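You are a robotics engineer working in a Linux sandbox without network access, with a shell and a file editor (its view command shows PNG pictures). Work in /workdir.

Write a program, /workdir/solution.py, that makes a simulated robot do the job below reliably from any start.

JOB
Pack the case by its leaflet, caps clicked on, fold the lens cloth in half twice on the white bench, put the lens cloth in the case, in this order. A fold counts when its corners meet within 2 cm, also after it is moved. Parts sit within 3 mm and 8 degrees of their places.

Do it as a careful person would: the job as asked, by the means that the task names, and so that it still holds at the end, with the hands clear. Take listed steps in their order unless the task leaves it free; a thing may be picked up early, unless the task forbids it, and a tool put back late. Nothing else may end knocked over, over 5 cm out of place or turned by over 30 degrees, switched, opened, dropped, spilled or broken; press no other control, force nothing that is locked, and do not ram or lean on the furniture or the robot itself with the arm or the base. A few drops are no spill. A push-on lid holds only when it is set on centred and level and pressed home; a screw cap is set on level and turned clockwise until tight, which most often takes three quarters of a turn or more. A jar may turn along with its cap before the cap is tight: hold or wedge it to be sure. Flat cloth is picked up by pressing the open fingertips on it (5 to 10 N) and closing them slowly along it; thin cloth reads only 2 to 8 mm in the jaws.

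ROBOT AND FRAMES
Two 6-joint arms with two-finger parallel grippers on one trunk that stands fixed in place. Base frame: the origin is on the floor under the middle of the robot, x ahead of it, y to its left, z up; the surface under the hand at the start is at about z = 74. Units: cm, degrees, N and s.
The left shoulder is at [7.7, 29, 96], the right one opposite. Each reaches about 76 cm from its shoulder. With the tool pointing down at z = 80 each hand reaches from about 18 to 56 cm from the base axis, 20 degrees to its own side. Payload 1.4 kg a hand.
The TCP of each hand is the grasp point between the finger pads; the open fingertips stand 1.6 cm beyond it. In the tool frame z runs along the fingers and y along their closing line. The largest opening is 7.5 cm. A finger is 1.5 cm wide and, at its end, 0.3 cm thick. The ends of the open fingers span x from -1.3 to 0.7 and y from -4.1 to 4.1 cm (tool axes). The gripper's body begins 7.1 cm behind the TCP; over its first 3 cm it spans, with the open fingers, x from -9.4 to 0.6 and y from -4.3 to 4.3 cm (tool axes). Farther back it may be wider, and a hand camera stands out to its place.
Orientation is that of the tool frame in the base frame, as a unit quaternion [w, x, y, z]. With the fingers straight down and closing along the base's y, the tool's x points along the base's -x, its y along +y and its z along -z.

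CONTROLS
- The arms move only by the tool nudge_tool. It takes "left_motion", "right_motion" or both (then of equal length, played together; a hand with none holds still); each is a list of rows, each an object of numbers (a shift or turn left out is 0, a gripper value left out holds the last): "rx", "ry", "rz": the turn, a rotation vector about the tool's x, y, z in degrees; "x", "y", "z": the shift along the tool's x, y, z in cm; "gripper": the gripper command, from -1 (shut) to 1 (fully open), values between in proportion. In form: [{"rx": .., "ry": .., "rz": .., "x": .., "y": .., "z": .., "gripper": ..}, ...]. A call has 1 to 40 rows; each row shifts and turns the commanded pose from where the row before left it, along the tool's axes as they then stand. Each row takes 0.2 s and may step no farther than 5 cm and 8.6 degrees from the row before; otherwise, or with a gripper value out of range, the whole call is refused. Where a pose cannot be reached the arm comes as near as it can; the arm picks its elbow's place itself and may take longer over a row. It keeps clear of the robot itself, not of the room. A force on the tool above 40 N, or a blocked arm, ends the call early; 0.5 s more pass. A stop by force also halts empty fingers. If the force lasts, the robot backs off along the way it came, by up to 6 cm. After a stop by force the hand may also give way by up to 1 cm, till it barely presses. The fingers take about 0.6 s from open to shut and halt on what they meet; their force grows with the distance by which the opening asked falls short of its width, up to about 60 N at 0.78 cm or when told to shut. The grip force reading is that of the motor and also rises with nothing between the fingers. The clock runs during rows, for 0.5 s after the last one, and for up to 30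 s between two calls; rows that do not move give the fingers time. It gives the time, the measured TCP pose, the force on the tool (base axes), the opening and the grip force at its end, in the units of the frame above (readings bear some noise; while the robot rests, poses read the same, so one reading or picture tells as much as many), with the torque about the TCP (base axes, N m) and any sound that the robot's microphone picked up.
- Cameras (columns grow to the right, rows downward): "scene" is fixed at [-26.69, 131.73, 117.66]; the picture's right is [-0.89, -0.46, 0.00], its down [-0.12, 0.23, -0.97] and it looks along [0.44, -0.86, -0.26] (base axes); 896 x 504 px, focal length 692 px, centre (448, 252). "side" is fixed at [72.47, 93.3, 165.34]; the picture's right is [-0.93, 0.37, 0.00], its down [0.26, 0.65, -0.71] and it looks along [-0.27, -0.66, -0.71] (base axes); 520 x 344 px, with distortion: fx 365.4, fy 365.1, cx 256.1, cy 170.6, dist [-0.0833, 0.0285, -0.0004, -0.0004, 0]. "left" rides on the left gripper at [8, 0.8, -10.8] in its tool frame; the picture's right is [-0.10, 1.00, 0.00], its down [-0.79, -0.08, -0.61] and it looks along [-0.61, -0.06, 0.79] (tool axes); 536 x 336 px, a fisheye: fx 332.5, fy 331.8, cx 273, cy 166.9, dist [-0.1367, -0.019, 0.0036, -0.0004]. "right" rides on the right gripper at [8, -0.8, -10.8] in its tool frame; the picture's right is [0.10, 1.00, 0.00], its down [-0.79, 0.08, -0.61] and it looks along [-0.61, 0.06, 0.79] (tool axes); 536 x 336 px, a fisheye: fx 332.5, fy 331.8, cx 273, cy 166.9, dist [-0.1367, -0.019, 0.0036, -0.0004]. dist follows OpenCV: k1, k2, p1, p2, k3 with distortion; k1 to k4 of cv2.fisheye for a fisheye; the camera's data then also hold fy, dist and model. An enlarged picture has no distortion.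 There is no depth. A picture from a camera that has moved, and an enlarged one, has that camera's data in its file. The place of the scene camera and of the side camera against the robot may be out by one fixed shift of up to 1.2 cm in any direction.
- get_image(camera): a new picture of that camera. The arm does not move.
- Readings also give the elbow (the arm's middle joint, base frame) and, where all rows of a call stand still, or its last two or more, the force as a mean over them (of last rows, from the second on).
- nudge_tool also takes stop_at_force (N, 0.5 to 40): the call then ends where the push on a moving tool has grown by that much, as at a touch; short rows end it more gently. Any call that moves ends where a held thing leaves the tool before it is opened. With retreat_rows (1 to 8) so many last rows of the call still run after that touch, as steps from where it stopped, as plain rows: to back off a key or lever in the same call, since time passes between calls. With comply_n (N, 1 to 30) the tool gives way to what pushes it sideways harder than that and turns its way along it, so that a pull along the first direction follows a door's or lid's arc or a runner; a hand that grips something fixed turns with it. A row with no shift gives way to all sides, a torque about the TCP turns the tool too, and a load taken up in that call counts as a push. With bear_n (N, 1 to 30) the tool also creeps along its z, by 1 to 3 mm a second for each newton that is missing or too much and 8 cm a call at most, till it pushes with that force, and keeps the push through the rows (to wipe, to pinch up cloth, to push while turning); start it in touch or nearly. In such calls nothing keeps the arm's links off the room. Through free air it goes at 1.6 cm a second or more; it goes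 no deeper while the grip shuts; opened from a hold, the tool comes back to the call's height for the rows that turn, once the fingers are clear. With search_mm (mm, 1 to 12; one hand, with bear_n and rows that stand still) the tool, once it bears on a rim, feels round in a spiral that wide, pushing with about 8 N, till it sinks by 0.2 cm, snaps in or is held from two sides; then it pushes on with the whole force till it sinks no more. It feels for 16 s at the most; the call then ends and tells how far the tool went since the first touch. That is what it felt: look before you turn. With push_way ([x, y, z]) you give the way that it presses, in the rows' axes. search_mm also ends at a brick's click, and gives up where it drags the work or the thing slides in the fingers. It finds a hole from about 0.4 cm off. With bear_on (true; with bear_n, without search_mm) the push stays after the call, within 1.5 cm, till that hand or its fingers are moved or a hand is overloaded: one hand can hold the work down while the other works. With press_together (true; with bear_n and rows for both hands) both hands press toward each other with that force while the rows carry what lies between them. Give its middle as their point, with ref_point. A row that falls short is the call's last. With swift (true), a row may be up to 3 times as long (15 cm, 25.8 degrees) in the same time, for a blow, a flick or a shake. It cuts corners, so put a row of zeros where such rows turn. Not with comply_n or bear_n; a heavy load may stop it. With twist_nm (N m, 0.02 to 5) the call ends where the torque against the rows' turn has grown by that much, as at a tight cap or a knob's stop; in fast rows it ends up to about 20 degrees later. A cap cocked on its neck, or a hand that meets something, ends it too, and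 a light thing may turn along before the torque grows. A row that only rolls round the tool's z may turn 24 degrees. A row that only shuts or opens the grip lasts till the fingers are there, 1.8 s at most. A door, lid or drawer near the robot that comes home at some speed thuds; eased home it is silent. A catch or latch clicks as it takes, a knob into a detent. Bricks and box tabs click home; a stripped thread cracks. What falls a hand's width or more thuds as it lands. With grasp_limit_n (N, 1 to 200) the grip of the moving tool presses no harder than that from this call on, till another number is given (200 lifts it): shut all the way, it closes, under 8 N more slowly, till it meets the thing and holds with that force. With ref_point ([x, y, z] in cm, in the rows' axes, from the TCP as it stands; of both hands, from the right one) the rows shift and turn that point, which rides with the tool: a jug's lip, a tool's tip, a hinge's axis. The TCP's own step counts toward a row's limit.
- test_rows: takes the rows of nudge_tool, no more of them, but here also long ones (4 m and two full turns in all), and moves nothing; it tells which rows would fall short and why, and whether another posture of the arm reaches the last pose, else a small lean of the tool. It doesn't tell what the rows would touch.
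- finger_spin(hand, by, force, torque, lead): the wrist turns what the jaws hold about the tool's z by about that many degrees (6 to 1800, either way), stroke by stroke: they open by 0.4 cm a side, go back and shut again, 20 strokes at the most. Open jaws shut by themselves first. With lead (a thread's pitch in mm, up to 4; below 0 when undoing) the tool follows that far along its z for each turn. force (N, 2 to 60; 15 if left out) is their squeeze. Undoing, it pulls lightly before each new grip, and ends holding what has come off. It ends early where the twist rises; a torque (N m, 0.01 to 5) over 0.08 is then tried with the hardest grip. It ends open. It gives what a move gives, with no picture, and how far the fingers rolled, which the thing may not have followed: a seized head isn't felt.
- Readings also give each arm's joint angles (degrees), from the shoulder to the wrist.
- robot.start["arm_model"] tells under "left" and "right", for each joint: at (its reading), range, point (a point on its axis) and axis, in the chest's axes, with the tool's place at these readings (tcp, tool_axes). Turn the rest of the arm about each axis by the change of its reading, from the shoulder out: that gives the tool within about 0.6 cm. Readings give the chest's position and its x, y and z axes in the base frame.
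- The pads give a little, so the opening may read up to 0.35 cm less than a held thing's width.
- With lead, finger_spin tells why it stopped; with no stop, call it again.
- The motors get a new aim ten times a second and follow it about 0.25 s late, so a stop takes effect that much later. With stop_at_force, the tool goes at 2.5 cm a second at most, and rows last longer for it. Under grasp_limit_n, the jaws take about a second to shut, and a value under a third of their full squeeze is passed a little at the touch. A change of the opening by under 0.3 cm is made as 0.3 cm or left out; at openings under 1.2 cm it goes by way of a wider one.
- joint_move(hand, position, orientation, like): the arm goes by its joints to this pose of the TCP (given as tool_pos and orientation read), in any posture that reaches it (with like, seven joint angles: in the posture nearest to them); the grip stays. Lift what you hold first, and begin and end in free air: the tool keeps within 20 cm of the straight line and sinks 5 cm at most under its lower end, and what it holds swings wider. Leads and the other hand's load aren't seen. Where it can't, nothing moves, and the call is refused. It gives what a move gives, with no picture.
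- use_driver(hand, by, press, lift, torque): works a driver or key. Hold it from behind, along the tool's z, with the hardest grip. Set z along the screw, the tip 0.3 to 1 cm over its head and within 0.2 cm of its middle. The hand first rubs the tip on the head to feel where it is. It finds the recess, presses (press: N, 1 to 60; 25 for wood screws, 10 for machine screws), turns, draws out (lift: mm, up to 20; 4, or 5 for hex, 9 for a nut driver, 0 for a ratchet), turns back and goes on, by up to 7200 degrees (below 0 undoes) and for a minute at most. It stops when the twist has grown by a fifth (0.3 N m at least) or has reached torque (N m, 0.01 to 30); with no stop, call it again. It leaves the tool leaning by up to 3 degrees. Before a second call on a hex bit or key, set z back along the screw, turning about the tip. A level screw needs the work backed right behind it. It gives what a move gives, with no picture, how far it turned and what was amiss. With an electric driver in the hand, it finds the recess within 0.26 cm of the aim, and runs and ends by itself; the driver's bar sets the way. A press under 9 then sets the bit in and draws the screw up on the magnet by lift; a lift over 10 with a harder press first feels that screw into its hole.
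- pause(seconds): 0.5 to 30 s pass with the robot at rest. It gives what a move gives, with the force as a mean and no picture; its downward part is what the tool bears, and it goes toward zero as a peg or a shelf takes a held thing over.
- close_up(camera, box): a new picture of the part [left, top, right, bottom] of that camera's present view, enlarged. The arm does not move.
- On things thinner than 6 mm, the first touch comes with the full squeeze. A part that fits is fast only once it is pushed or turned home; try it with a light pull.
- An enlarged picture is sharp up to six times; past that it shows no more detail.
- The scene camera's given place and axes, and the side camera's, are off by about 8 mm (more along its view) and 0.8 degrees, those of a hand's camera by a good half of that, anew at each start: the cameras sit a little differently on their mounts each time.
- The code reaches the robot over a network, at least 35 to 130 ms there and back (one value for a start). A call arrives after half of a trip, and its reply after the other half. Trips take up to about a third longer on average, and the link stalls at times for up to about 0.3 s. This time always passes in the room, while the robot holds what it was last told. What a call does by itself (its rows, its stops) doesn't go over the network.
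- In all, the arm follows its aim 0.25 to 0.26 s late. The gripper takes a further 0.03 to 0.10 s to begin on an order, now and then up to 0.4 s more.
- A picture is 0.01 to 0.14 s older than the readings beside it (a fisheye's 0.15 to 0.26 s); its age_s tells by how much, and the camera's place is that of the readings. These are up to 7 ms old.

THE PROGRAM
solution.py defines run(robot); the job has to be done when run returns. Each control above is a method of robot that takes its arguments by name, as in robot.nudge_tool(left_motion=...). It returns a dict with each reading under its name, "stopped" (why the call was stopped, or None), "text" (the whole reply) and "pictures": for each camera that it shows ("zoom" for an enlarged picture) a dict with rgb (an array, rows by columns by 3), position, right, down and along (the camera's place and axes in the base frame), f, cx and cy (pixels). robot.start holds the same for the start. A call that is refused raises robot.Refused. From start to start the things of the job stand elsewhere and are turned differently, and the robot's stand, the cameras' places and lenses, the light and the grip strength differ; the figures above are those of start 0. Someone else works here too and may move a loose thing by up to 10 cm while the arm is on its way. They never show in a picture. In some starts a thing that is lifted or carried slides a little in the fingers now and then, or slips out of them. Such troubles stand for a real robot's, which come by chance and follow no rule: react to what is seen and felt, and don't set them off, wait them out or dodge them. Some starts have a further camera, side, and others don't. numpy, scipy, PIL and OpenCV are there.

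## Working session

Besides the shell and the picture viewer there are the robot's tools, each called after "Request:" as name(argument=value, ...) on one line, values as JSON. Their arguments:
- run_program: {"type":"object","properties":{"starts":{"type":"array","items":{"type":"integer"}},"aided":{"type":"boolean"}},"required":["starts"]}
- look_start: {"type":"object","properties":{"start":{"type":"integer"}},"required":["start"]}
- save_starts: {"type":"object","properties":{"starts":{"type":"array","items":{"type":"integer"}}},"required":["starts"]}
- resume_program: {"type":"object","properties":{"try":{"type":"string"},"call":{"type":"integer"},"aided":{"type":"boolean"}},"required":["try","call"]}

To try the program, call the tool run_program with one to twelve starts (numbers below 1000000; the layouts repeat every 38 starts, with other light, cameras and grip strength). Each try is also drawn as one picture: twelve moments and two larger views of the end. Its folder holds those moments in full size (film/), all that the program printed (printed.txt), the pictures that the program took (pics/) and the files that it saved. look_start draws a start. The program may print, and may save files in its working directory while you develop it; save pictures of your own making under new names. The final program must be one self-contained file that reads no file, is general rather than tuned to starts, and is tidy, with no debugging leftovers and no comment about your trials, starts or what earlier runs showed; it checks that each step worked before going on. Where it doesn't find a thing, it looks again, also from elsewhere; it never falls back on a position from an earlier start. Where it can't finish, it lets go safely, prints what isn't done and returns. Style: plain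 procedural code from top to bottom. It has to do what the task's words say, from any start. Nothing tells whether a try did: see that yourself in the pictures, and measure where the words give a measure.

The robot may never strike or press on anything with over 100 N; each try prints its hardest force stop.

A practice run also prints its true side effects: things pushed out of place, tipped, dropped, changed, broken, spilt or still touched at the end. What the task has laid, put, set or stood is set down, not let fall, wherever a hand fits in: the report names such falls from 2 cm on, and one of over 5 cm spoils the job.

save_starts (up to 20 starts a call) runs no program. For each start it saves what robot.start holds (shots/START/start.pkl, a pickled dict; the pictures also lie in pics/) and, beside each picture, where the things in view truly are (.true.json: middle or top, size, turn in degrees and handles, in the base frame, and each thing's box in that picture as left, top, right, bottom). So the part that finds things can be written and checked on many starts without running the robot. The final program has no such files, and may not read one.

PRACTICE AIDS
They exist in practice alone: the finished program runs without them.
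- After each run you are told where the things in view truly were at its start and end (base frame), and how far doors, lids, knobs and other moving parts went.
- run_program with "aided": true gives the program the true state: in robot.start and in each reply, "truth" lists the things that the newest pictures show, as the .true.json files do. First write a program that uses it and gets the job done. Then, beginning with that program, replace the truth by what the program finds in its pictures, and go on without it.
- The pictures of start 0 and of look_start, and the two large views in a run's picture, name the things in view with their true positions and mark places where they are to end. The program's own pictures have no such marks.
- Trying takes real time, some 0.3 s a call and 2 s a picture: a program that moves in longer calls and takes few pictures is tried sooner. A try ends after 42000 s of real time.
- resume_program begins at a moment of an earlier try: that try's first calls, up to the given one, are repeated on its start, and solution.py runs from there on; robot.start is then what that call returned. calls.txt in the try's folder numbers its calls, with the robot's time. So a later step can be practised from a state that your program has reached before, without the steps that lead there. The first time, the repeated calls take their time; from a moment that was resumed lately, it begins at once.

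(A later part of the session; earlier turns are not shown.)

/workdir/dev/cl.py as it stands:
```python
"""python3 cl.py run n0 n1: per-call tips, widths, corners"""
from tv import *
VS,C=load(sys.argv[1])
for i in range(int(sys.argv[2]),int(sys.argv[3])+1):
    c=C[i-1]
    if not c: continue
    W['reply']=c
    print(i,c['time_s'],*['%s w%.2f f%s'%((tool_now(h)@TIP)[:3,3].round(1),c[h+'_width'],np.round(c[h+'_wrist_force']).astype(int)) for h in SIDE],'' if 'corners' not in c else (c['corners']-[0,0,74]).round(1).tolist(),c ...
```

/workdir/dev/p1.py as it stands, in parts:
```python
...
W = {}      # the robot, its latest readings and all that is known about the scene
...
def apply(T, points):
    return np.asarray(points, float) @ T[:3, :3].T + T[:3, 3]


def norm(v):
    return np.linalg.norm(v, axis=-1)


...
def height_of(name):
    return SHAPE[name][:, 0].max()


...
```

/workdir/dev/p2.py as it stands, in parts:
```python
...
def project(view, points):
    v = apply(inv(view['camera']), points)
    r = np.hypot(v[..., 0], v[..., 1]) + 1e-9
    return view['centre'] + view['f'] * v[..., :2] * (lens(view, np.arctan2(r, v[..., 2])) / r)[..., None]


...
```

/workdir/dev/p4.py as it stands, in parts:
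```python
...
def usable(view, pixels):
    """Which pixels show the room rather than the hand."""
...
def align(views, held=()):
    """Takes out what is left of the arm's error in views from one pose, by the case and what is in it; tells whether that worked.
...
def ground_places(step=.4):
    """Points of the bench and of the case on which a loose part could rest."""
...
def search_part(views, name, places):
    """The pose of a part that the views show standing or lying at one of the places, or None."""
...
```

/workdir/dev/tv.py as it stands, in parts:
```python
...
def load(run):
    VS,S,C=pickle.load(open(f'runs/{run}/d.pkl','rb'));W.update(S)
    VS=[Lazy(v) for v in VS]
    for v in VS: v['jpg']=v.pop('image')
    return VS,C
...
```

```bash
cd /workdir; grep -nE 'TROUBLE|!|MOVED|PLAN' runs/096_start2024/log.txt | cut -c1-170 | head -22; sed -n '10,27p;80,113p' runs/096_start2020/log.txt | cut -c1-170; sed -n '/^def see_part/,$p' dev/p2.py; sed -n '/^def search_part/,/^def survey/p' dev/p4.py
```

```text
1:34 64.0 PLAN loupe right pitch 28.0 z 3.8 [20. 28.] [40. 28.] 
10:76 121.6 PLAN tin right pitch 35.0 z 3.2 [20. 35.] [10. 35.] 
20:143 179.8 PLAN blower right pitch 46.0 z 4.7 [20. 46.] [50. 46.] 
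30:189 232.2 PLAN brush left pitch 41.0 z 4.7 [-30.  41.] [-30.  41.] 
39:244 291.6 PLAN cleaner right pitch 54.0 z 5.4 [30. 54.] [30. 54.] 
41:  MOVED 249 tin cap [ 41.1 -10.1  74.6] [ 40.6 -17.3  74.6] 0 send follow
67:  MOVED 347 blower [63.2 -3.  79.1] [62.7 -3.2 79.1] 5 send settle
82:  TROUBLE <run_path>.Trouble: the cleaner does not go in
85:417 505.5 PLAN cleaner right pitch 54.0 z 5.4 [40. 54.] [30. 54.] 
94:  MOVED 472 blower [62.8 -3.2 78.9] [62.7 -2.7 79.1] 7 send set_fingers
95:  MOVED 473 blower [62.7 -2.7 79.1] [63.1 -3.1 79.1] 0 send follow
97:477 563.5 PLAN swab tube right pitch 10.0 z 4.5 [-10.  10.] [20. 10.] [ 40.82 -19.33]
101:  MOVED 513 swab tube [ 41.2 -20.   78.5] [ 42.6 -25.1  75.3] 90 send follow
102:513 606.1 PLAN swab tube left pitch 54.0 z 5.6 [-50.  54.] [-20.  54.] 
105:  TROUBLE <run_path>.Trouble: the swab tube was not taken
108:527 643.2 PLAN swab tube left pitch 54.0 z 5.6 [-60.  54.] [-20.  54.] 
111:  TROUBLE <run_path>.Trouble: the swab tube was not taken
122:557 757.7 PLAN swab tube left pitch 54.0 z 5.6 [-60.  54.] [-20.  54.] 
125:  TROUBLE <run_path>.Trouble: the swab tube was not taken
132:584 847.9 PLAN swab tube left pitch 54.0 z 5.6 [-60.  54.] [-20.  54.] 
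135:  TROUBLE <run_path>.Trouble: the swab tube was not taken
137:595 880.1 PLAN swab tube left pitch 54.0 z 5.6 [-60.  54.] [-20.  54.] 
  IN 0.01
  seat v34 loupe 0.93 [ 0.02  0.02  0.    0.02 -0.4 ] err [ 0.05  0.15 -0.08] 0
78 137.1 PLAN tin right pitch 28.0 z 3.3 [20. 28.] [40. 28.] 
  fit v35 0.85 592 [-0.14 -0.14  0.01]
  fit v37 0.91 585 [-0.03  0.07 -0.05]
   ! 88 stopped in row 8 (right hand): the held thing left the tool; the commanded pose is now the measured one stopped in row 8 (right hand): the held thing left the too
  MOVED 88 tin cap [ 47.  -13.1  74.6] [ 46.2 -12.4  74.6] 0 send follow
  TROUBLE <run_path>.Trouble: the right hand met something on its way
  search tin 0.68 0.45 380 [  0.   -0.    1.   49.6 -16.5  74. ]
  search tin 0.33 0.31 101 [-0.3  1.  -0.1 51.  -2.1 76.4]
  search tin 0.31 0.39 131 [ 1.   0.   0.  48.4 -1.8 76.5]
96 167.4 PLAN tin right pitch 41.0 z 3.2 [-10.  41.] [50. 41.] 
  fit v41 0.88 522 [-0.67  0.05 -0.23]
  fit v43 0.87 506 [ 0.15 -0.13  0.14]
   ! 104 stopped in row 2 (right hand): the held thing left the tool; the commanded pose is now the measured one stopped in row 2 (right hand): the held thing left the to
  MOVED 104 loupe [56.7 -8.3 76.3] [57.5 -8.4 76.3] 0 send set_fingers
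  MOVED 104 case [ 62.9 -14.6  75.2] [ 64.  -14.6  75.2] 0 send set_fingers
  TROUBLE <run_path>.Trouble: the tin was not taken
    rub 373 [-0.02  0.15  0.9 ] 1.0 3
  held c378 v150 n3 0.76 [ 1.26 -0.07  1.83] [-0. -2.] err [ 0.26 -0.13  0.03] tilt 3 grip [ 0.1  0.1 -9.1]
  IN -1.86
  held c389 v154 n3 0.74 [-0.23  0.12  2.09] [-0.  3.] err [ 0.27 -0.13 -0.02] tilt 1 grip [ 0.2  0.1 -9.9]
    tap 390 [-0.03  0.12  1.85] 1.8 1
    rub 391 [-0.23  0.16  1.16] 1.2 2
    rub 392 [-0.18  0.16  1.16] 1.2 2
  MOVED 393 blower [63.7 -8.2 78.9] [64.  -8.8 79.2] 8 send rub
    rub 393 [-0.02 -0.2   1.38] 1.4 2
  MOVED 396 blower [64.  -8.8 79.2] [63.7 -8.3 79.1] 1 send settle
  held c401 v158 n3 0.78 [-0.14 -0.16  1.71] [-0.  5.] err [ 0.3  -0.05 -0.01] tilt 2 grip [  0.2   0.  -10.4]
    tap 403 [ 0.34 -0.09  1.75] 1.7 0
    rub 404 [-0.27  0.08  1.22] 1.3 1
    rub 405 [-0.2  -0.01  1.19] 1.3 1
    rub 406 [-0.08 -0.42  1.34] 1.4 1
  held c416 v162 n3 0.77 [-0.14 -0.09  1.91] [-0.  4.] err [ 0.29 -0.04 -0.01] tilt 1 grip [  0.2   0.  -10.3]
    tap 419 [-0.03 -0.22  1.73] 1.8 1
    rub 420 [-0.45  0.07  1.22] 1.4 2
  TROUBLE <run_path>.Trouble: the cleaner does not go in
cost set the cleaner down 0.5
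  held c427 v166 n3 0.84 [-0.5  -0.11  2.07] [-1.  0.] err [ 0.81  0.04 -0.06] tilt 5 grip [ 0.1  0.2 -8.9]
436 543.6 PLAN cleaner right pitch 50.0 z 5.5 [30. 50.] [30. 50.] 
  fit v167 0.76 710 [0.51 0.23 0.17]
  fit v169 0.92 603 [-0.17 -0.17 -0.02]
   ! 451 stopped in row 6 (right hand): the held thing left the tool; the commanded pose is now the measured one stopped in row 6 (right hand): the held thing left the to
  TROUBLE <run_path>.Trouble: the right hand met something on its way
  search cleaner 0.44 0.17 302 [ 0.   0.   1.  73.8 -4.3 73.9]
  search cleaner 0.39 0.16 625 [ 0. -0.  1. 74. -3. 74.]
  search cleaner 0.39 0.18 251 [ 0.   0.   1.  74.1 -3.4 73.9]
  search cleaner 0.4 0.13 274 [ 0.   0.   1.  73.4 -0.5 75.8]
  search cleaner 0.45 0.24 293 [ -0.   -0.    1.   76.3 -26.4  74.1]
  search cleaner 0.45 0.24 293 [ -0.   -0.    1.   76.3 -26.4  74.1]
  search cleaner 0.45 0.24 293 [ -0.   -0.    1.   76.3 -26.4  74.1]
  TROUBLE <run_path>.Trouble: the cleaner is not to be found
def search_part(views, name, places):
    """The pose of a part that the views show standing or lying at one of the places, or None."""
    radius, height = SHAPE[name][:, 1].max(), height_of(name)
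    places, options = places[vacant(places, SHAPE[name][0, 1])], []
    for yaw, tilt in [(0, 0)] + [(yaw, 90) for yaw in range(0, 360, 15)]:
        R = rot([0, 0, yaw]) @ rot([0, tilt, 0])
        feet = places[::3] + [0, 0, radius] - height / 2 * R[:, 2] if tilt else places
        score = combined_score(views, name, feet, R[:, 2])
        spread = [.3, .6, .6, 10, 5, .001] if tilt else ON_BENCH + [0, 0, .2, 0, 0, 0]
        options.append((score.max() - .3 * (tilt > 0), pose(R, feet[score.argmax()]), spread))
    best, found = .95, None
    for score, guess, spread in sorted(options, key=lambda option: -option[0])[:4]:
        T, share, count, _ = fit(views, name, guess, spread, (.8, .5, .3, .15, .1))
        note(('search', name, score, share, count, T))
        if score > .15 and share > .35 and count > 60 and score + share > best:
            best, found = score + share, T
    return found


def best_view(hands, targets, need):
    """The hand and pose that show most of what is still needed at the target points, and what they show of each."""
    best, middle = (0, None, None, None), np.average(targets, axis=0, weights=need + 1e-6)
    spots = [np.r_[middle[:2] + (x, y), z] for x in (-20, -10, 0, 10) for y in range(-30, 31, 10) for z in (92, 100)]
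    poses = np.array([tool(p, yaw, pitch) for p in spots for yaw in range(-90, 91, 30) for pitch in (-35, -20, -5, 10)])
    for hand in hands:
        view = W['open view'][hand]
        fine = poses[(joint_room(hand, poses) > 4) & (poses[:, 1, 3] * SIDE[hand] > -22)]
        cloud = placed_points(fine, hand_points(FULL_OPEN)[::3])
        fine = fine[(cloud[..., 2] > floor_under(cloud, 3) + 3).all(1)]
        if len(fine):
            local = np.einsum('nji,nkj->nki', fine[:, :3, :3], targets - fine[:, None, :3, 3])
            sight = (fine @ inv(view['tool']) @ view['camera'])[:, None, :3, 3] - targets
            worth = (usable(view, project(view, apply(view['tool'], local))) * np.minimum(1, 33 / norm(sight)) ** 2
                     * np.minimum(1, unit(sight)[..., 2] / .75) ** 2)
            i = (worth @ need).argmax()
            best = max(best, (worth[i] @ need, hand, fine[i], worth[i]), key=lambda entry: entry[0])
    if best[1] is None:
        raise Trouble('no hand can look at the place')
    return best[1:]


def use(hand):
    """Gets the other hand out of the way."""
    if W['active'] not in (None, hand):
        park(W['active'])
    W['active'] = hand


def survey():
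```

```bash
cd /workdir; for d in runs/07[7-9]_* runs/08*_* runs/090_* runs/096_*; do [ -f $d/log.txt ] || continue; grep -q PLAN $d/log.txt || continue; echo "$(basename $d | sed 's/_start/:/') L$(( ${d##*start} % 38 )) pl$(grep -c PLAN $d/log.txt) $(grep -m1 '^PACK' $d/log.txt | cut -c1-50) $(awk '/STAGE PACKED/{exit} /TROUBLE/{sub(/.*Trouble: (the )?/,""); printf "%s; ", $0}' $d/log.txt | cut -c1-130)"; done; python3 dev/cl.py 096_start2024 503 513 | cut -c1-90; sed -n 97,101p runs/096_start2024/log.txt
```

```text
078:38 L0 pl9 PACK [('blower', [-0.3, -0.6], 0.2, 9), ('brush',  
078:39 L1 pl9 PACK [('blower', [1.8, 1.5], 0.0, 46)] 
078:40 L2 pl14 PACK [('blower', [-22.4, -25.7], -0.5, 0), ('brush 
078:42 L4 pl9 PACK OK 
078:44 L6 pl10 PACK [('cleaner', [-34.7, -44.8], -76.9, 90), ('cl 
078:48 L10 pl10 PACK [('blower', [6.1, -74.1], -77.0, 93)] 
078:49 L11 pl9 PACK [('blower', [-0.7, -0.2], 0.2, 11), ('cleaner 
078:52 L14 pl6 PACK [('loupe', [-0.0, 0.3], 0.7, 16), ('blower',  
078:55 L17 pl9 PACK OK 
078:57 L19 pl9 PACK OK 
078:64 L26 pl9 PACK [('loupe', [0.1, 0.4], 0.7, 24)] 
078:69 L31 pl10 PACK OK 
079:38 L0 pl16 PACK OK loupe does not go in; loupe does not go in; loupe does not go in; loupe does not go in; loupe does not go in; loupe does not go in
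079:40 L2 pl21 PACK OK loupe does not go in; loupe does not go in; loupe does not go in; loupe does not go in; loupe does not go in; loupe does not go in
079:44 L6 pl13 PACK [('tin', [0.1, 0.0], 1.0, 39), ('brush', [-2. swab tube has slid in the fingers; swab cap has slid in the fingers; swab cap has slid in the fingers; 
079:48 L10 pl17 PACK [('swab tube', [-9.9, 6.2], -2.6, 89), ('swab blower does not go in; brush does not go in; cleaner does not go in; cleaner does not go in; swab cap is not seen in the fingers; 
079:49 L11 pl9 PACK [('loupe', [6.7, 17.0], -0.5, 0), ('tin', [-8 loupe does not go in; loupe has slid in the fingers; 
079:64 L26 pl11 PACK OK loupe does not go in; tin cap has slid in the fingers; 
080:38 L0 pl3 PACK [('blower', [-15.2, -16.2], -0.5, 0), ('brush 
080:40 L2 pl11 PACK [('brush', [-0.9, -0.2], 0.4, 17), ('swab cap swab cap is not seen in the fingers; no; 
080:48 L10 pl3 PACK [('blower', [-4.9, -27.7], -3.0, 94), ('brush blower is not seen in the fingers; 
080:49 L11 pl10 PACK [('cleaner cap', [-6.0, 16.0], -6.7, 0)] no; 
080:64 L26 pl9 PACK [('blower', [2.5, 13.8], -2.7, 86), ('tin cap blower is not seen in the fingers; tin cap slipped from the fingers; 
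081:38 L0 pl9 PACK [('swab cap', [-20.9, 6.4], -6.5, 0), ('clean no; no; tin cap slipped from the fingers; 
081:40 L2 pl10 PACK OK 
081:44 L6 pl7 PACK [('blower', [-17.1, -11.1], -3.0, 93), ('swab blower is not seen in the fingers; no; 
081:48 L10 pl13 PACK [('swab tube', [-1.3, 9.2], -2.6, 90), ('swab no; 
081:49 L11 pl9 PACK OK 
082:38 L0 pl16 PACK [('tin', [-6.2, 0.2], -0.5, 0), ('blower', [- swung; right hand met something on its way; swung; swung; blower is not seen in the fingers; swung; swung; swung; swung; swung; sw
082:44 L6 pl10 PACK [('tin', [-18.1, -12.9], -0.5, 0), ('blower', swung; swung; swung; swung; no; no; no; 
082:48 L10 pl24 PACK [('tin', [-6.0, 10.7], -0.5, 0), ('blower', [ swung; swung; swung; no; no; no; no; no; no; no; swung; swung; swung; no; no; no; no; no; no; 
082:49 L11 pl11 PACK OK no; 
083:500 L6 pl10 PACK OK cleaner cap was not taken; 
083:501 L7 pl9 PACK OK 
083:502 L8 pl10 PACK OK tin cap was not taken; 
083:503 L9 pl4 PACK [('tin', [-1.9, -33.3], -0.5, 0), ('blower',  tin was not taken; right hand met something on its way; tin was not taken; no hand can bring the tin to its place; no hand can bri
083:504 L10 pl10 PACK OK 
083:505 L11 pl9 PACK OK 
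083:513 L19 pl9 PACK OK 
083:520 L26 pl9 PACK OK 
096:2016 L2 pl9 PACK OK 
096:2020 L6 pl8 PACK [('cleaner', [-4.4, 18.7], -2.9, 90), ('swab  right hand met something on its way; tin was not taken; cleaner does not go in; right hand met something on its way; cleaner is no
096:2021 L7 pl9 PACK OK 
096:2024 L10 pl14 PACK [('swab tube', [-26.6, -28.2], -2.6, 90), ('t cleaner does not go in; swab tube was not taken; swab tube was not taken; swab tube was not taken; swab tube was not taken; swab t
096:2028 L14 pl9 PACK OK 
096:2031 L17 pl10 PACK OK tin cap was not taken; 
096:2033 L19 pl9 PACK OK 
096:2038 L24 pl10 PACK OK loupe was not taken; 
096:2040 L26 pl9 PACK OK 
096:2041 L27 pl9 PACK OK 
096:2043 L29 pl10 PACK OK swab tube has swung in the fingers; 
096:2045 L31 pl9 PACK OK 
503 595.0 [ 27.3  45.3 101. ] w7.48 f[ 0  0 -1] [ 40.2 -19.4  78. ] w2.48 f[1 0 5] [[45.8,
504 595.8 [ 27.3  45.3 101. ] w7.48 f[ 0 -1 -2] [ 40.2 -19.5  78. ] w2.48 f[5 2 5] [[45.8,
505 596.5 [ 27.3  45.3 101. ] w7.48 f[ 1  0 -1] [ 40.1 -19.4  77.9] w2.48 f[1 1 6] [[45.8,
506 597.3 [ 27.3  45.3 101. ] w7.48 f[ 0 -1 -1] [ 40.1 -19.6  77.9] w2.48 f[0 0 6] [[45.8,
507 598.1 [ 27.3  45.3 101. ] w7.48 f[ 0 -1 -1] [ 40.1 -19.5  77.9] w2.48 f[-3 -1  8] [[45
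508 598.9 [ 27.3  45.3 101. ] w7.48 f[ 0 -1 -1] [ 40.2 -19.5  78. ] w2.48 f[1 0 7] [[45.8,
509 599.7 [ 27.3  45.3 101. ] w7.48 f[ 0 -1 -1] [ 40.1 -19.5  77.9] w2.48 f[-1  0  7] [[45
510 601.5 [ 27.3  45.3 101. ] w7.48 f[ 0  0 -1] [ 40.1 -19.5  77.8] w2.48 f[-2 -1 14] [[45
511 602.9 [ 27.3  45.3 101. ] w7.48 f[ 0 -2 -2] [ 40.2 -19.5  78. ] w2.48 f[2 0 6] [[45.8,
512 604.3 [ 27.3  45.3 101. ] w7.48 f[ 0 -1 -2] [ 39.9 -19.5  77.8] w4.59 f[1 1 3] [[45.8,
513 606.1 [ 27.3  45.3 101. ] w7.48 f[ 1 -1 -2] [ 38.6 -20.1  81.8] w4.59 f[-1  0 -3] [[45
477 563.5 PLAN swab tube right pitch 10.0 z 4.5 [-10.  10.] [20. 10.] [ 40.82 -19.33]
  fit v179 0.91 430 [-0.2  -0.02 -0.03]
  fit v181 0.98 421 [0.08 0.   0.06]
  held c496 v186 n3 0.91 [ 0.57 -0.32  1.77] [-0. -0.] err [ 0.09  0.11 -0.2 ] tilt 1 grip [ 0.1 -0.  -0.6]
  MOVED 513 swab tube [ 41.2 -20.   78.5] [ 42.6 -25.1  75.3] 90 send follow
```

```bash
cd /workdir; sed -n '110,$p' dev/p2.py; sed -n '1,/^def search_part/p' dev/p4.py
```

```text
def hit_part(name, origin, directions):
    """Distance to a round part and the colour there, for rays in the part's frame."""
    (a, b, c), shape = bands(name), SHAPE[name]
    A, B, C = (directions[:, :2] ** 2).sum(1)[:, None], directions[:, :2] @ origin[:2, None], origin[:2] @ origin[:2]
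    u, v = c - b * origin[2], -b * directions[:, 2:]
    square = a * a * (B * B - A * C) - 2 * B * u * v + A * u * u + C * v * v
    t = (u * v - a * a * B - a * np.sqrt(abs(square))) / (a * a * A - v * v + 1e-15)
    at = np.stack([origin[2] + t * directions[:, 2:], np.sqrt(abs(A * t * t + 2 * B * t + C))], -1) - shape[:-1]
    step = np.diff(shape, axis=0)
    along = (at * step).sum(-1) / (step * step).sum(-1)
    on = (square >= 0) & (t > 0) & (along >= 0) & (along <= 1) & (abs(at[..., 1] * a + at[..., 0] * b) < 1e-3)
    t = np.where(on, t, np.inf)
    return t.min(1), band_colours(name)[t.argmin(1)]


@functools.lru_cache()
def hand_hulls(width):
    """The planes of the two fingers, the palm and the wrist, all taken a little larger than they are."""
    fingers = [ConvexHull([[x, s * (width / 2 + y), z] for z, xs, ys in ((1.8, (.9, -1), (-.1, .5)), (-7.3, (1, -9.6), (-.1, 2.9)))
                           for x in xs for y in ys]).equations for s in (1, -1)]
    return fingers + [box_planes([-9.5, -7, -12], [1, 7, -6]), box_planes([-9, -4.5, -26], [10, 4.5, -10])]


def hidden_by_hands(view, directions, distance=np.inf, both=True):
    """Which rays meet the camera's own hand, or the other one, before the distance."""
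    bodies = [(view['tool'], hand_hulls(view['opening'])[:3]), (view['other hand'][0], hand_hulls(view['other hand'][1]))]
    return np.min([hit_convex(apply(inv(T), view['camera'][:3, 3]), directions @ T[:3, :3], planes)
                   for T, hulls in bodies[:1 + both] for planes in hulls], 0) < distance


def expect(view, pixels, scene):
    """For each pixel the index of the thing seen (-1 bench, -2 unknown) and its colour."""
    directions, origin = rays(view, pixels), view['camera'][:3, 3]
    nearest, index, colour = np.full(len(pixels), np.inf), np.full(len(pixels), -1), np.ones((len(pixels), 3))
    for i, (name, T) in enumerate(scene.items()):
        o, d = apply(inv(T), origin), directions @ T[:3, :3]
        near = np.flatnonzero(norm(np.cross(d, o - [0, 0, 3])) < (20 if name == 'case' else 6.5))
        if len(near):
            t, c = hit_case(o, d[near]) if name == 'case' else hit_part(name, o, d[near])
            closer = t < nearest[near]
            nearest[near[closer]], index[near[closer]], colour[near[closer]] = t[closer], i, c[closer]
    index[hidden_by_hands(view, directions, nearest) | ~in_picture(view, pixels)] = -2
    return index, colour


def line_points(a, b, spacing):
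    """Points along a line, each with its direction."""
    a, b = np.array(a, float), np.array(b, float)
    n = max(1, round(norm(b - a) / spacing))
    return np.c_[a + np.outer((np.arange(n) + .5) / n, b - a), np.tile(unit(b - a), (n, 1))]


def ring_points(x, y, z, r, spacing):
    t = np.linspace(0, 2 * np.pi, max(8, round(2 * np.pi * r / spacing)), endpoint=False)
    return np.c_[x + r * np.cos(t), y + r * np.sin(t), z + 0 * t, -np.sin(t), np.cos(t), 0 * t]


def model_edges(name, eye):
    """Points and directions of all edges that a thing may show to an eye, in the thing's frame."""
    edges = []
    if name == 'case':
        square = np.array([[1, -1], [1, 1], [-1, 1], [-1, -1]])
        outer, inner = CASE_HALF * square, FOAM_MIDDLE + FOAM_HALF * square
        for corners, heights in ((outer, [CASE_RIM] * 4), (outer, [0] * 4), (inner, [FOAM_TOP] * 4),
                                 (inner, [DIVIDER] + [CASE_RIM] * 3)):
            edges += [line_points([*corners[i - 1], z], [*corners[i], z], .5) for i, z in enumerate(heights)]
        edges += [ring_points(x, y, z, r, .3) for x, y, r in POCKET.values() for z in (FOAM_TOP, CASE_FLOOR)]
        return np.vstack(edges)
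    shape = SHAPE[name]
    edges += [ring_points(0, 0, z, r, .15) for z, r in shape if r > 0]
    for low, high, a, b, c in zip(shape[:-1], shape[1:], *bands(name)):
        if a * norm(eye[:2]) > abs(c - b * eye[2]):
            for s in (1, -1):
                t = np.arctan2(eye[1], eye[0]) + s * np.arccos((c - b * eye[2]) / (a * norm(eye[:2])))
                edges.append(line_points(*([r * np.cos(t), r * np.sin(t), z] for z, r in (low, high)), .15))
    return np.vstack(edges)


# ---------------------------------------------------------------- fitting things to pictures

def measure_edges(view, name, scene, reach, frame):
    """Seeks the thing's visible edges within reach (cm) of where they should be.

    Gives each edge point's miss (cm), how that changes as the thing moves with the frame, and whether an edge was seen.
    """
    T, eye = scene[name], view['camera'][:3, 3]
    edges = model_edges(name, apply(inv(T), eye))
    pixels = project(view, apply(T, edges[:, :3]))
    across = unit(project(view, apply(T, edges[:, :3] + .01 * edges[:, 3:])) - pixels)[:, ::-1] * [1, -1]
    scale = view['f'][0] / norm(apply(T, edges[:, :3]) - eye)
    probes = pixels + np.array([-2.5, -.15, .15, 2.5])[:, None, None] * across
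    index, colour = expect(view, probes.reshape(-1, 2), scene)
    index, colour = index.reshape(4, -1), colour.reshape(4, -1, 3)
    keep = ((index > -2).all(0) & (index[1:3] == list(scene).index(name)).any(0) & (norm(colour[1] - colour[2]) > .1)
            & (norm(colour[0] - colour[1]) < .15) & (norm(colour[2] - colour[3]) < .15))
    if not keep.any():
        return np.zeros(0), np.zeros((0, 6)), np.zeros(0, bool)
    points, pixels, across, scale = apply(inv(frame) @ T, edges[keep, :3]), pixels[keep], across[keep], scale[keep]
    before, after = colour[1, keep, None], colour[2, keep, None]
    span = np.clip(reach * np.median(scale), 2.5, 60)
    s = np.arange(-span - 2.5, span + 2.6, .5)
    line, along = pixels[:, None] + s[:, None] * across[:, None], across[:, None, ::-1] * [1, -1]
    strip = cv2.GaussianBlur(sum(sample(view['image'], line + k * along) for k in (-1.2, 0, 1.2)) / 3, (5, 1), 1)
    contrast, slope = after - before, strip[:, 7:-3] - strip[:, 3:-7]
    # Where the two sides differ only by shade or gloss, either may be the brighter one.
    sure = (norm(unit(after) - unit(before)) > .1) | (abs(np.log(norm(after) / norm(before))) > 1)
    rise = np.where(sure, (slope * unit(contrast - .75 * contrast.mean(-1, keepdims=True))).sum(-1), norm(slope))
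    merit, s = rise, s[5:-5]
    if span > 5:
        wrong = ((strip[:, :-10] - before) ** 2).sum(-1) + ((strip[:, 10:] - after) ** 2).sum(-1)
        cap = np.where(sure, .4 * norm(contrast), .1)
        merit = (np.minimum(rise, cap) + .05 * rise) * np.exp(-wrong * sure / .4 - .5 * (s / span) ** 2)
    rows, best = np.arange(len(points)), np.clip(merit.argmax(1), 1, len(s) - 2)
    left, peak, right = rise[rows, best - 1], rise[rows, best], rise[rows, best + 1]
    miss = s[best] + .5 * np.clip(.5 * (left - right) / np.minimum(left - 2 * peak + right, -1e-6), -1, 1)
    change = np.stack([((project(view, apply(frame @ twist(d), points)) - pixels) * across).sum(1) / .01
                       for d in .01 * np.eye(6)], 1)
    scale = np.maximum(scale, 10)
    return miss / scale, change / scale[:, None], peak > .025 + .05 * (norm(contrast) * sure)[:, 0]


def fit(views, name, guess, spread, reaches, riders=()):
    """Moves a thing from the guess, within the spread of its six coordinates, till its edges match the views.

    The riders move along with it.
    Gives the pose, the share of the edge points in sight that match, their number, and the weight matrix of the pose.
    """
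    seats = {name: np.eye(4), **{rider: inv(W['scene'][name]) @ W['scene'][rider] for rider in riders}}
    T, prior = guess, np.diag(np.array(spread, float) ** -2)
    for reach in reaches:
        scene = {**W['scene'], **{thing: T @ seat for thing, seat in seats.items()}}
        miss, change, seen = map(np.concatenate, zip(*(measure_edges(view, thing, scene, reach, T)
                                                       for view in views for thing in seats)))
        noise, drift, step = .02 + .12 * reach, between(guess, T), np.zeros(6)
        for power in (1, 1, 1, 2, 2, 2):
            weight = seen / (1 + ((miss - change @ step) / (2 * noise)) ** 2) ** power / noise ** 2 / 8
            information = change.T @ (change * weight[:, None])
            step = np.linalg.solve(information + prior, change.T @ (weight * miss) - prior @ drift)
        T = T @ twist(step)
    matched = (seen & (abs(miss - change @ step) < .1)).sum()
    return T, matched / max(len(miss), 1), len(miss), information


# ---------------------------------------------------------------- finding things

FINGERTIPS = np.array([[.6, 3.98, 1.5], [.6, -3.98, 1.5]])
ON_BENCH = np.array([1.5, 1.5, .001, .001, .001, .001])     # how far the six coordinates of a standing part may be off
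ANY_CASE = np.array([5, 5, 2, 5, 5, 8])
SAME_CASE = np.array([.3, .3, .2, .4, .4, .4])


def look(hand):
    return make_view(hand, W['robot'].get_image(camera=hand)['pictures'][hand])


def close_look(view, middle, radius):
    """An enlarged picture of a ball around the middle, taken from where the view was taken."""
    h, w = view['image'].shape[:2]
    half = min(view['f'][0] * radius / norm(middle - view['camera'][:3, 3]), h / 2 - 1)
    u, v = np.clip(project(view, middle), half, [w - half, h - half])
    box = [int(u - half), int(v - half), int(u + half), int(v + half)]
    return make_view(view['hand'], W['robot'].close_up(camera=view['hand'], box=box)['pictures']['zoom'])


def usable(view, pixels):
    """Which pixels show the room rather than the hand."""
    if 'free' not in view:
        h, w = view['image'].shape[:2]
        grid = np.mgrid[1:h + 2:3, 1:w + 2:3][::-1].transpose(1, 2, 0).astype(float)
        view['free'] = ~hidden_by_hands(view, rays(view, grid), both=False)
    cell = np.clip(pixels // 3, 0, np.array(view['free'].shape[::-1]) - 1).astype(int)
    return in_picture(view, pixels) & view['free'][cell[..., 1], cell[..., 0]]


def grid_points(xs, ys, z=BENCH):
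    x, y = np.meshgrid(xs, ys, indexing='ij')
    return np.stack([x.ravel(), y.ravel(), np.full(x.size, z)], 1)


def search_case(view):
    """The place and turn at which the bay, the foam and the bench around them match best."""
    bay = grid_points(np.linspace(-8, 8, 4), np.linspace(-14, 1, 4), CASE_FLOOR)
    foam = grid_points([-8.7, -3.1, 3.1, 8.5], [4.3, 9.6, 15], FOAM_TOP)
    around = np.array([[x, y, 0] for x in (-12, 0, 12) for y in (-19, -7, 7, 19) if x or abs(y) > 9])
    colours = np.array([COLOUR['blue']] * len(bay) + [COLOUR['foam']] * len(foam) + [(1, 1, 1)] * len(around))
    places, best = grid_points(np.arange(32, 82, 1.2), np.arange(-55, 35, 1.2)), []
    for yaw in range(-30, 31, 10):
        pixels = project(view, places[:, None] + np.vstack([bay, foam, around]) @ rot([0, 0, yaw]).T)
        score = ((likeness(sample(view['image'], pixels), colours) - .4) * usable(view, pixels)).sum(1)
        best.append((score.max() - abs(yaw) / 20, pose(rot([0, 0, yaw]), places[score.argmax()])))
    return max(best, key=lambda entry: entry[0])[1]


def see_case(view):
    """The case as this view shows it, with the weight matrix of that pose; None if it is not seen well."""
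    for attempt in range(2):
        if attempt or 'case' in W['scene']:
            guess = search_case(view) if attempt else W['scene']['case']
            T, share, count, information = fit([view], 'case', guess, ANY_CASE, (3, 3, 2, 1, .5, .3, .15, .15))
            if share > .55 and share * count > 90:
                return T, information
    return None


def align(views, held=()):
    """Takes out what is left of the arm's error in views from one pose, by the case and what is in it; tells whether that worked.

    What the hand holds moves along with it.
    """
    def correct(change):
        for view in views:
            view['tool'], view['camera'] = change @ view['tool'], change @ view['camera']
        for name in held:
            W['scene'][name] = change @ W['scene'][name]

    case, best = W['scene']['case'], (.4, views[0]['tool'])
    packed = [name for name in SHAPE if seated(name) and name not in held]
    for wide in ((1, .6), (3, 2, 1.2, .6)):
        first = views[0]['tool']
        for reaches in (wide, (.4, .2, .15)):
            T, share, count, _ = fit(views, 'case', case, SAME_CASE, reaches, packed)
            correct(case @ inv(T))
        if share > best[0] and count > 60:
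            best = share, views[0]['tool']
        correct(first @ inv(views[0]['tool']))
        if best[0] > .5:
            break
    correct(best[1] @ inv(first))
    return best[0] > .4


def see_fingertips(views):
    """Pixels of the two open fingertips: the ends of what stays dark in all of a hand's views."""
    bright = cv2.GaussianBlur(np.max([np.minimum(v['image'].max(2), .8) for v in views], 0), (0, 0), .6)
    dark = cv2.resize(bright, None, fx=4, fy=4, interpolation=cv2.INTER_CUBIC) < .55
    labels = cv2.connectedComponents(dark.astype(np.uint8))[1]
    tips = []
    for tip in FINGERTIPS:
        u, v = (4 * project(views[0], apply(views[0]['tool'], tip + [0, tip[1] / 5, -3.5]))).astype(int)
        left = max(u - 200, 0)
        near = labels[v - 40:v + 40, left:u + 200]
        rows, columns = np.nonzero(labels[:, left:u + 200] == np.bincount(near[near > 0], minlength=1).argmax())
        tips.append([(left + columns[rows < rows.min() + 6].mean() + .5) / 4 - .5, rows.min() / 4 - .5])
    return np.array(tips)


def calibrate(sightings, tips):
    """Finds the joints' errors, the cameras' mounts and the case's place that best explain the sightings."""
    prior = np.r_[np.tile([.5, .8, 1, 4, 2.5, 2.5, 2, 1.2, .8, .6, .4, .6, .4, .4, .4], 2), 50, 50, 30]
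    roots = [np.linalg.cholesky(np.linalg.inv(np.linalg.inv(information + 1e-6 * np.eye(6))
                                              + np.diag([.08] * 3 + [.2] * 3) ** 2)).T for _, _, information in sightings]
    first, home = W['scene']['case'], joints_for('left', tool([32, 13, 96]))

    def misfits(x):
        groups = []
        for hand, part in zip(SIDE, x[:30].reshape(2, 15)):
            W['offset'][hand], W['drift'][hand], W['mount'][hand] = part[:6], part[6:9], twist(part[9:])
            near_home = forward(hand, home + part[:6])[:3, 3] + part[6:9] - forward(hand, home)[:3, 3]
            groups.append(np.r_[near_home / .6, 0, 0, 0])
        W['scene']['case'] = first @ twist(np.r_[x[30:32], 0, 0, 0, x[32]])
        for (view, seen, _), root in zip(sightings, roots):
            place_view(view)
            groups.append(root @ between(seen, inv(view['camera']) @ W['scene']['case']))
        for view, pixels in tips:
            place_view(view)
            groups.append(np.r_[(project(view, apply(view['tool'], FINGERTIPS)) - pixels).ravel() / 1.5, 0, 0])
        return np.array(groups)

    x = np.zeros(33)
    for turn in range(7 if tips else 3):
        r = misfits(x)
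        J = np.stack([(misfits(x + d) - r) / .01 for d in .01 * np.eye(33)], -1).reshape(-1, 33)
        weight = np.repeat(1 / (1 + (turn > 1) * (r * r).sum(1) / 25), 6)
        x = x - np.linalg.solve(J.T @ (J * weight[:, None]) + np.diag(prior ** -2), J.T @ (weight * r.ravel()) + x / prior ** 2)
    return norm(misfits(x))


def part_score(view, name, places, axis):
    """How much the view looks like the part with its foot at each place, and how much of it is in sight there."""
    shape, (a, b, _), colours = SHAPE[name], bands(name), band_colours(name)
    eye = view['camera'][:3, 3] - places - axis * height_of(name) / 2
    up, aside = unit(eye) @ axis[:, None], unit(np.cross(axis, eye))
    out, toward = np.sqrt(abs(1 - up * up)), np.cross(aside, axis)

    def spots(z, r, angle):
        return (places[:, None] + (r * np.cos(angle))[..., None] * toward[:, None]
                + (r * np.sin(angle))[..., None] * aside[:, None] + z[..., None] * axis)

    z, r = (shape[1:] + shape[:-1]).T / 2
    area = norm(np.diff(shape, axis=0)) * r
    band = np.repeat(np.flatnonzero((area > .06 * area.sum()) & (a > -.5)), 3)
    angle = np.resize([-1, 0, 1], len(band)) * np.where(a[band] > .5, .8, 2.1)
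    pixels = project(view, spots(z[band], r[band], angle))
    weight = area[band] * np.maximum(a[band] * np.cos(angle) * out + b[band] * up, 0) * np.where(a[band] > .5, 1, 1.8)
    free = weight * usable(view, pixels)
    inside = (likeness(sample(view['image'], pixels), colours[band]) * free).sum(1) / (free.sum(1) + 1e-6)

    angle = np.arange(12) * np.pi / 6 + np.pi / 12
    rise, wide = -np.cos(angle) * out, np.hypot(np.cos(angle) * up, np.sin(angle))
    outer = (rise[..., None] * shape[:, 0] + wide[..., None] * shape[:, 1]).argmax(-1)
    rim = spots(shape[outer, 0], shape[outer, 1], np.arctan2(np.sin(angle), np.cos(angle) * up))
    normal = spots(rise, wide, np.arctan2(np.sin(angle), np.cos(angle) * up)) - places[:, None]
    pixels = project(view, rim + np.array([-.3, .3])[:, None, None, None] * normal)
    step = np.minimum(norm(np.diff(sample(view['image'], pixels), axis=0)[0]) / .25, 1)
    seen = usable(view, pixels).all(0)
    outline = (step * seen).sum(1) / (seen.sum(1) + 1e-6)
    return inside * outline, free.sum(1) / weight.sum(1) * seen.mean(1) * np.minimum(1, 35 / norm(eye)) ** 2


def combined_score(views, name, places, axis=np.array([0, 0, 1])):
    total, sight = np.zeros(len(places)), np.zeros(len(places))
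    for view in views:
        near = usable(view, project(view, places + 1.5 * axis)) & (norm(places - view['camera'][:3, 3]) < 55)
        if near.any():
            score, share = part_score(view, name, places[near], axis)
            total[near] += score * share
            sight[near] += share
    return total / (sight + .1)


def ground_places(step=.4):
    """Points of the bench and of the case on which a loose part could rest."""
    places = grid_points(np.arange(-32, 16, step), np.arange(-41, 55, step), 0)
    inside = (abs(places[:, :2]) < CASE_HALF).all(1)
    places[inside, 2] = np.where(places[inside, 1] < FOAM_MIDDLE[1] - FOAM_HALF[1], CASE_FLOOR, FOAM_TOP)
    places = apply(W['scene']['case'], places)
    return places[places[:, 0] > 15]


def vacant(places, radius):
    """Which of the places have no known part within the radius."""
    return np.all([norm(places[:, :2] - T[:2, 3]) > SHAPE[name][0, 1] + radius - .3
                   for name, T in W['scene'].items() if name in SHAPE] + [np.ones(len(places))], 0)


def find_parts(views):
    """Puts the parts into the scene that the views show standing on the bench, the plainest first."""
    places = ground_places()
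    places = places[floor_under(places, 1) == BENCH]
    scores = {name: combined_score(views, name, places) for name in SHAPE}
    while scores:
        scores = {name: score * vacant(places, SHAPE[name][0, 1]) for name, score in scores.items()}
        name = max(scores, key=lambda n: scores[n].max())
        score = scores.pop(name)
        if score.max() > .3:
            W['scene'][name] = fit(views, name, shift(*places[score.argmax()]), ON_BENCH, (.5, .3, .15))[0]


def see_part(views, name, guesses, spread, least=.5):
    """The part's pose near the first guess, unless a later one fits clearly better; None if none fits."""
    found = None
    for k, guess in enumerate(guesses[:1] + guesses):
        T, share, count, _ = fit(views, name, guess, np.array(spread) / (1 if k else 4), (.8, .5, .3, .15, .1))
        if share > least and count > 30:
            found, least = T, share + .08
        if least > .75:
            break
    return found


def search_part(views, name, places):
```

```bash
cd /workdir; cat > dev/ly.py <<'E'
from tv import *
rows=[]
for d,p,n0 in (('096_start2024',(42.6,-25.1,75.3),513),('096_start2020',(64.9,10.5,75.7),452)):
    VS,C=load(d);ims=[]
    for v in VS:
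        if v['n']>=n0 and v['dist'] is not None and len(ims)<8:
            m=project(v,np.array(p))
            if not usable(v,m): print(d,v['id'],'unseen');continue
            im=(v['image'][...,::-1]*200).clip(0,255).astype(np.uint8);im=cv2.resize(cv2.getRectSubPix(im,(140,140),tuple(map(float,m))),(200,200));cv2.putText(im,str(v['id']),(3,14),0,.5,(0,0,255));ims.append(im)
    rows.append(np.hstack(ims+[np.zeros((200,200,3),np.uint8)]*(8-len(ims))))
cv2.imwrite('v/a.png',np.vstack(rows))
E
python3 dev/ly.py | tr '\n' ' '
```

```text
096_start2024 191 unseen 096_start2020 171 unseen 096_start2020 173 unseen 096_start2020 175 unseen 096_start2020 177 unseen 096_start2020 178 unseen 096_start2020 179 unseen 096_start2020 180 unseen 096_start2020 182 unseen 096_start2020 184 unseen 096_start2020 186 unseen 096_start2020 187 unseen 096_start2020 188 unseen 096_start2020 189 unseen 096_start2020 191 unseen 
```

View /workdir/v/a.png

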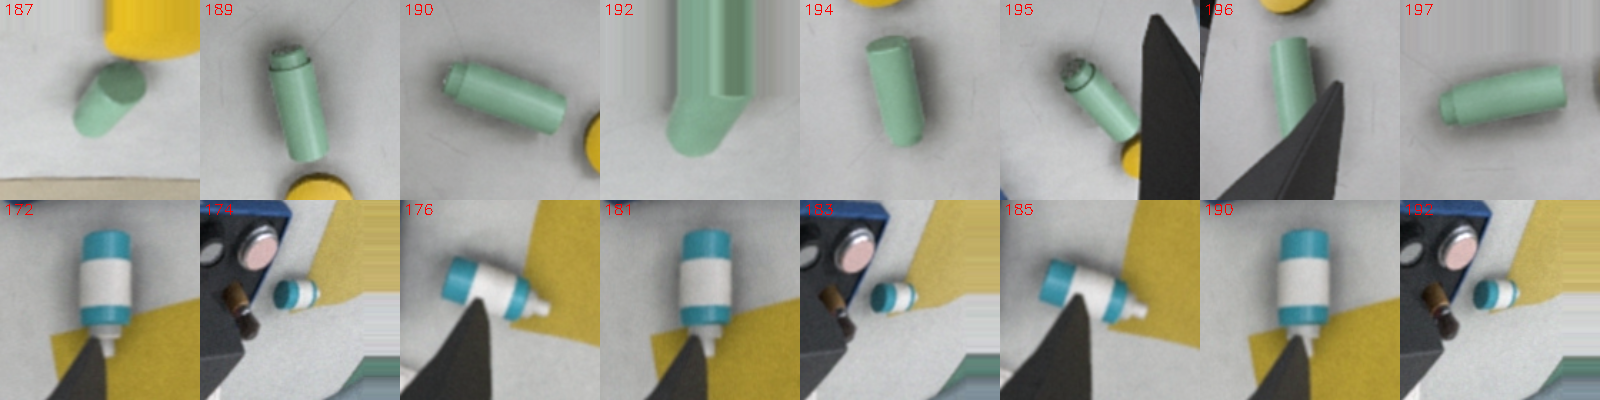

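```bash
cd /workdir; cat > dev/ly2.py <<'E'
from tv import *
import time
def note(t):
    if t[0]=='search': print('   ',round(t[2],2),round(t[3],2),t[4],t[5][:3,2].round(1),apply(t[5],[0,0,height_of(t[1])/2]).round(1))
for d,name,p,sets in (('096_start2024','swab tube',(42.6,-25.1,75.3),[(189,190),(194,195),(194,195,196)]),('096_start2020','cleaner',(64.9,10.5,75.7),[(171,172),(172,173,174),(174,175,176)])):
    VS,C=load(d)
    for ids in sets:
        W['scene']=dict(VS[ids[0]]['scene']);W['scene'].pop(name,None);vs=[VS[i] for i in ids]
        print(d,ids,[align([v]) for v in vs]);P=ground_places();t=time.time()
        r=search_part(vs,name,P[norm(P-p)<15]);print('  ->',r is not None,round(time.time()-t,1))
E
python3 dev/ly2.py
```

```text
096_start2024 (189, 190) [np.True_, False]
  -> False 0.7
096_start2024 (194, 195) [np.True_, False]
  -> False 0.8
096_start2024 (194, 195, 196) [np.True_, False, np.True_]
  -> False 1.0
096_start2020 (171, 172) [np.True_, np.True_]
  -> False 1.0
096_start2020 (172, 173, 174) [np.True_, np.True_, np.True_]
  -> False 1.3
096_start2020 (174, 175, 176) [np.True_, np.True_, np.True_]
  -> False 1.2
```

```bash
cd /workdir; sed -i 's/^for d,name,p,sets/import tv;tv.note=note\nfor d,name,p,sets/' dev/ly2.py; python3 dev/ly2.py
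```

```text
096_start2024 (189, 190) [np.True_, False]
    0.59 0.34 148 [ 0. -0.  1.] [ 31.8 -20.9  77.4]
    0.23 0.31 145 [ 0.7 -0.7 -0. ] [ 31.4 -32.5  75.3]
    0.23 0.33 162 [ 0.3 -0.9  0.1] [ 32.3 -22.6  75.7]
    0.16 0.34 158 [ 1.   0.1 -0.1] [ 30.8 -28.9  74.9]
  -> False 0.7
096_start2024 (194, 195) [np.True_, False]
    0.45 0.36 236 [0. 0. 1.] [ 41.7 -22.1  77.5]
    0.25 0.31 127 [ 0.8  0.5 -0.1] [ 32.7 -28.4  74.9]
    0.19 0.45 161 [ 0.5 -0.9 -0. ] [ 31.9 -31.   75.1]
    0.19 0.51 129 [-0.5  0.9 -0. ] [ 31.7 -30.7  75.2]
  -> False 0.6
096_start2024 (194, 195, 196) [np.True_, False, np.True_]
    0.4 0.21 202 [0. 0. 1.] [ 33.  -36.3  77.5]
    0.11 0.36 344 [ 0.5 -0.9 -0.1] [ 42.4 -22.9  75. ]
    0.08 0.42 342 [ 0.6 -0.8 -0.1] [ 42.5 -23.   75.1]
    0.08 0.4 353 [-0.   1.  -0.2] [ 43.3 -24.7  75.3]
  -> False 0.9
096_start2020 (171, 172) [np.True_, np.True_]
    0.35 0.3 170 [-0. -0.  1.] [54.6 -0.3 79.8]
    0.13 0.26 376 [-0.7  0.7  0.1] [65.2  5.1 76.2]
    0.13 0.25 326 [-0.5 -0.9 -0. ] [62.6  3.5 75.4]
    0.11 0.21 314 [ 0.3  1.  -0.1] [64.5  5.3 75.3]
  -> False 0.9
096_start2020 (172, 173, 174) [np.True_, np.True_, np.True_]
    0.35 0.22 550 [ 0. -0.  1.] [64.  10.1 78. ]
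    0.11 0.24 683 [-0.3  0.9  0.1] [64.4  5.1 75.6]
    0.1 0.21 526 [ 0.7 -0.7 -0.1] [66.4  3.9 75.8]
    0.09 0.21 681 [-0.7  0.7 -0. ] [65.3  4.8 75.4]
  -> False 1.1
096_start2020 (174, 175, 176) [np.True_, np.True_, np.True_]
    0.4 0.15 274 [0. 0. 1.] [73.4 -0.5 79.9]
    0.17 0.25 337 [ 0.7 -0.7 -0. ] [66.7  4.9 75.4]
    0.16 0.18 244 [-0.2  1.  -0. ] [69.5  4.2 75.6]
    0.15 0.38 235 [ 1.  -0.2 -0. ] [67.6  7.1 75.4]
  -> False 1.0
```

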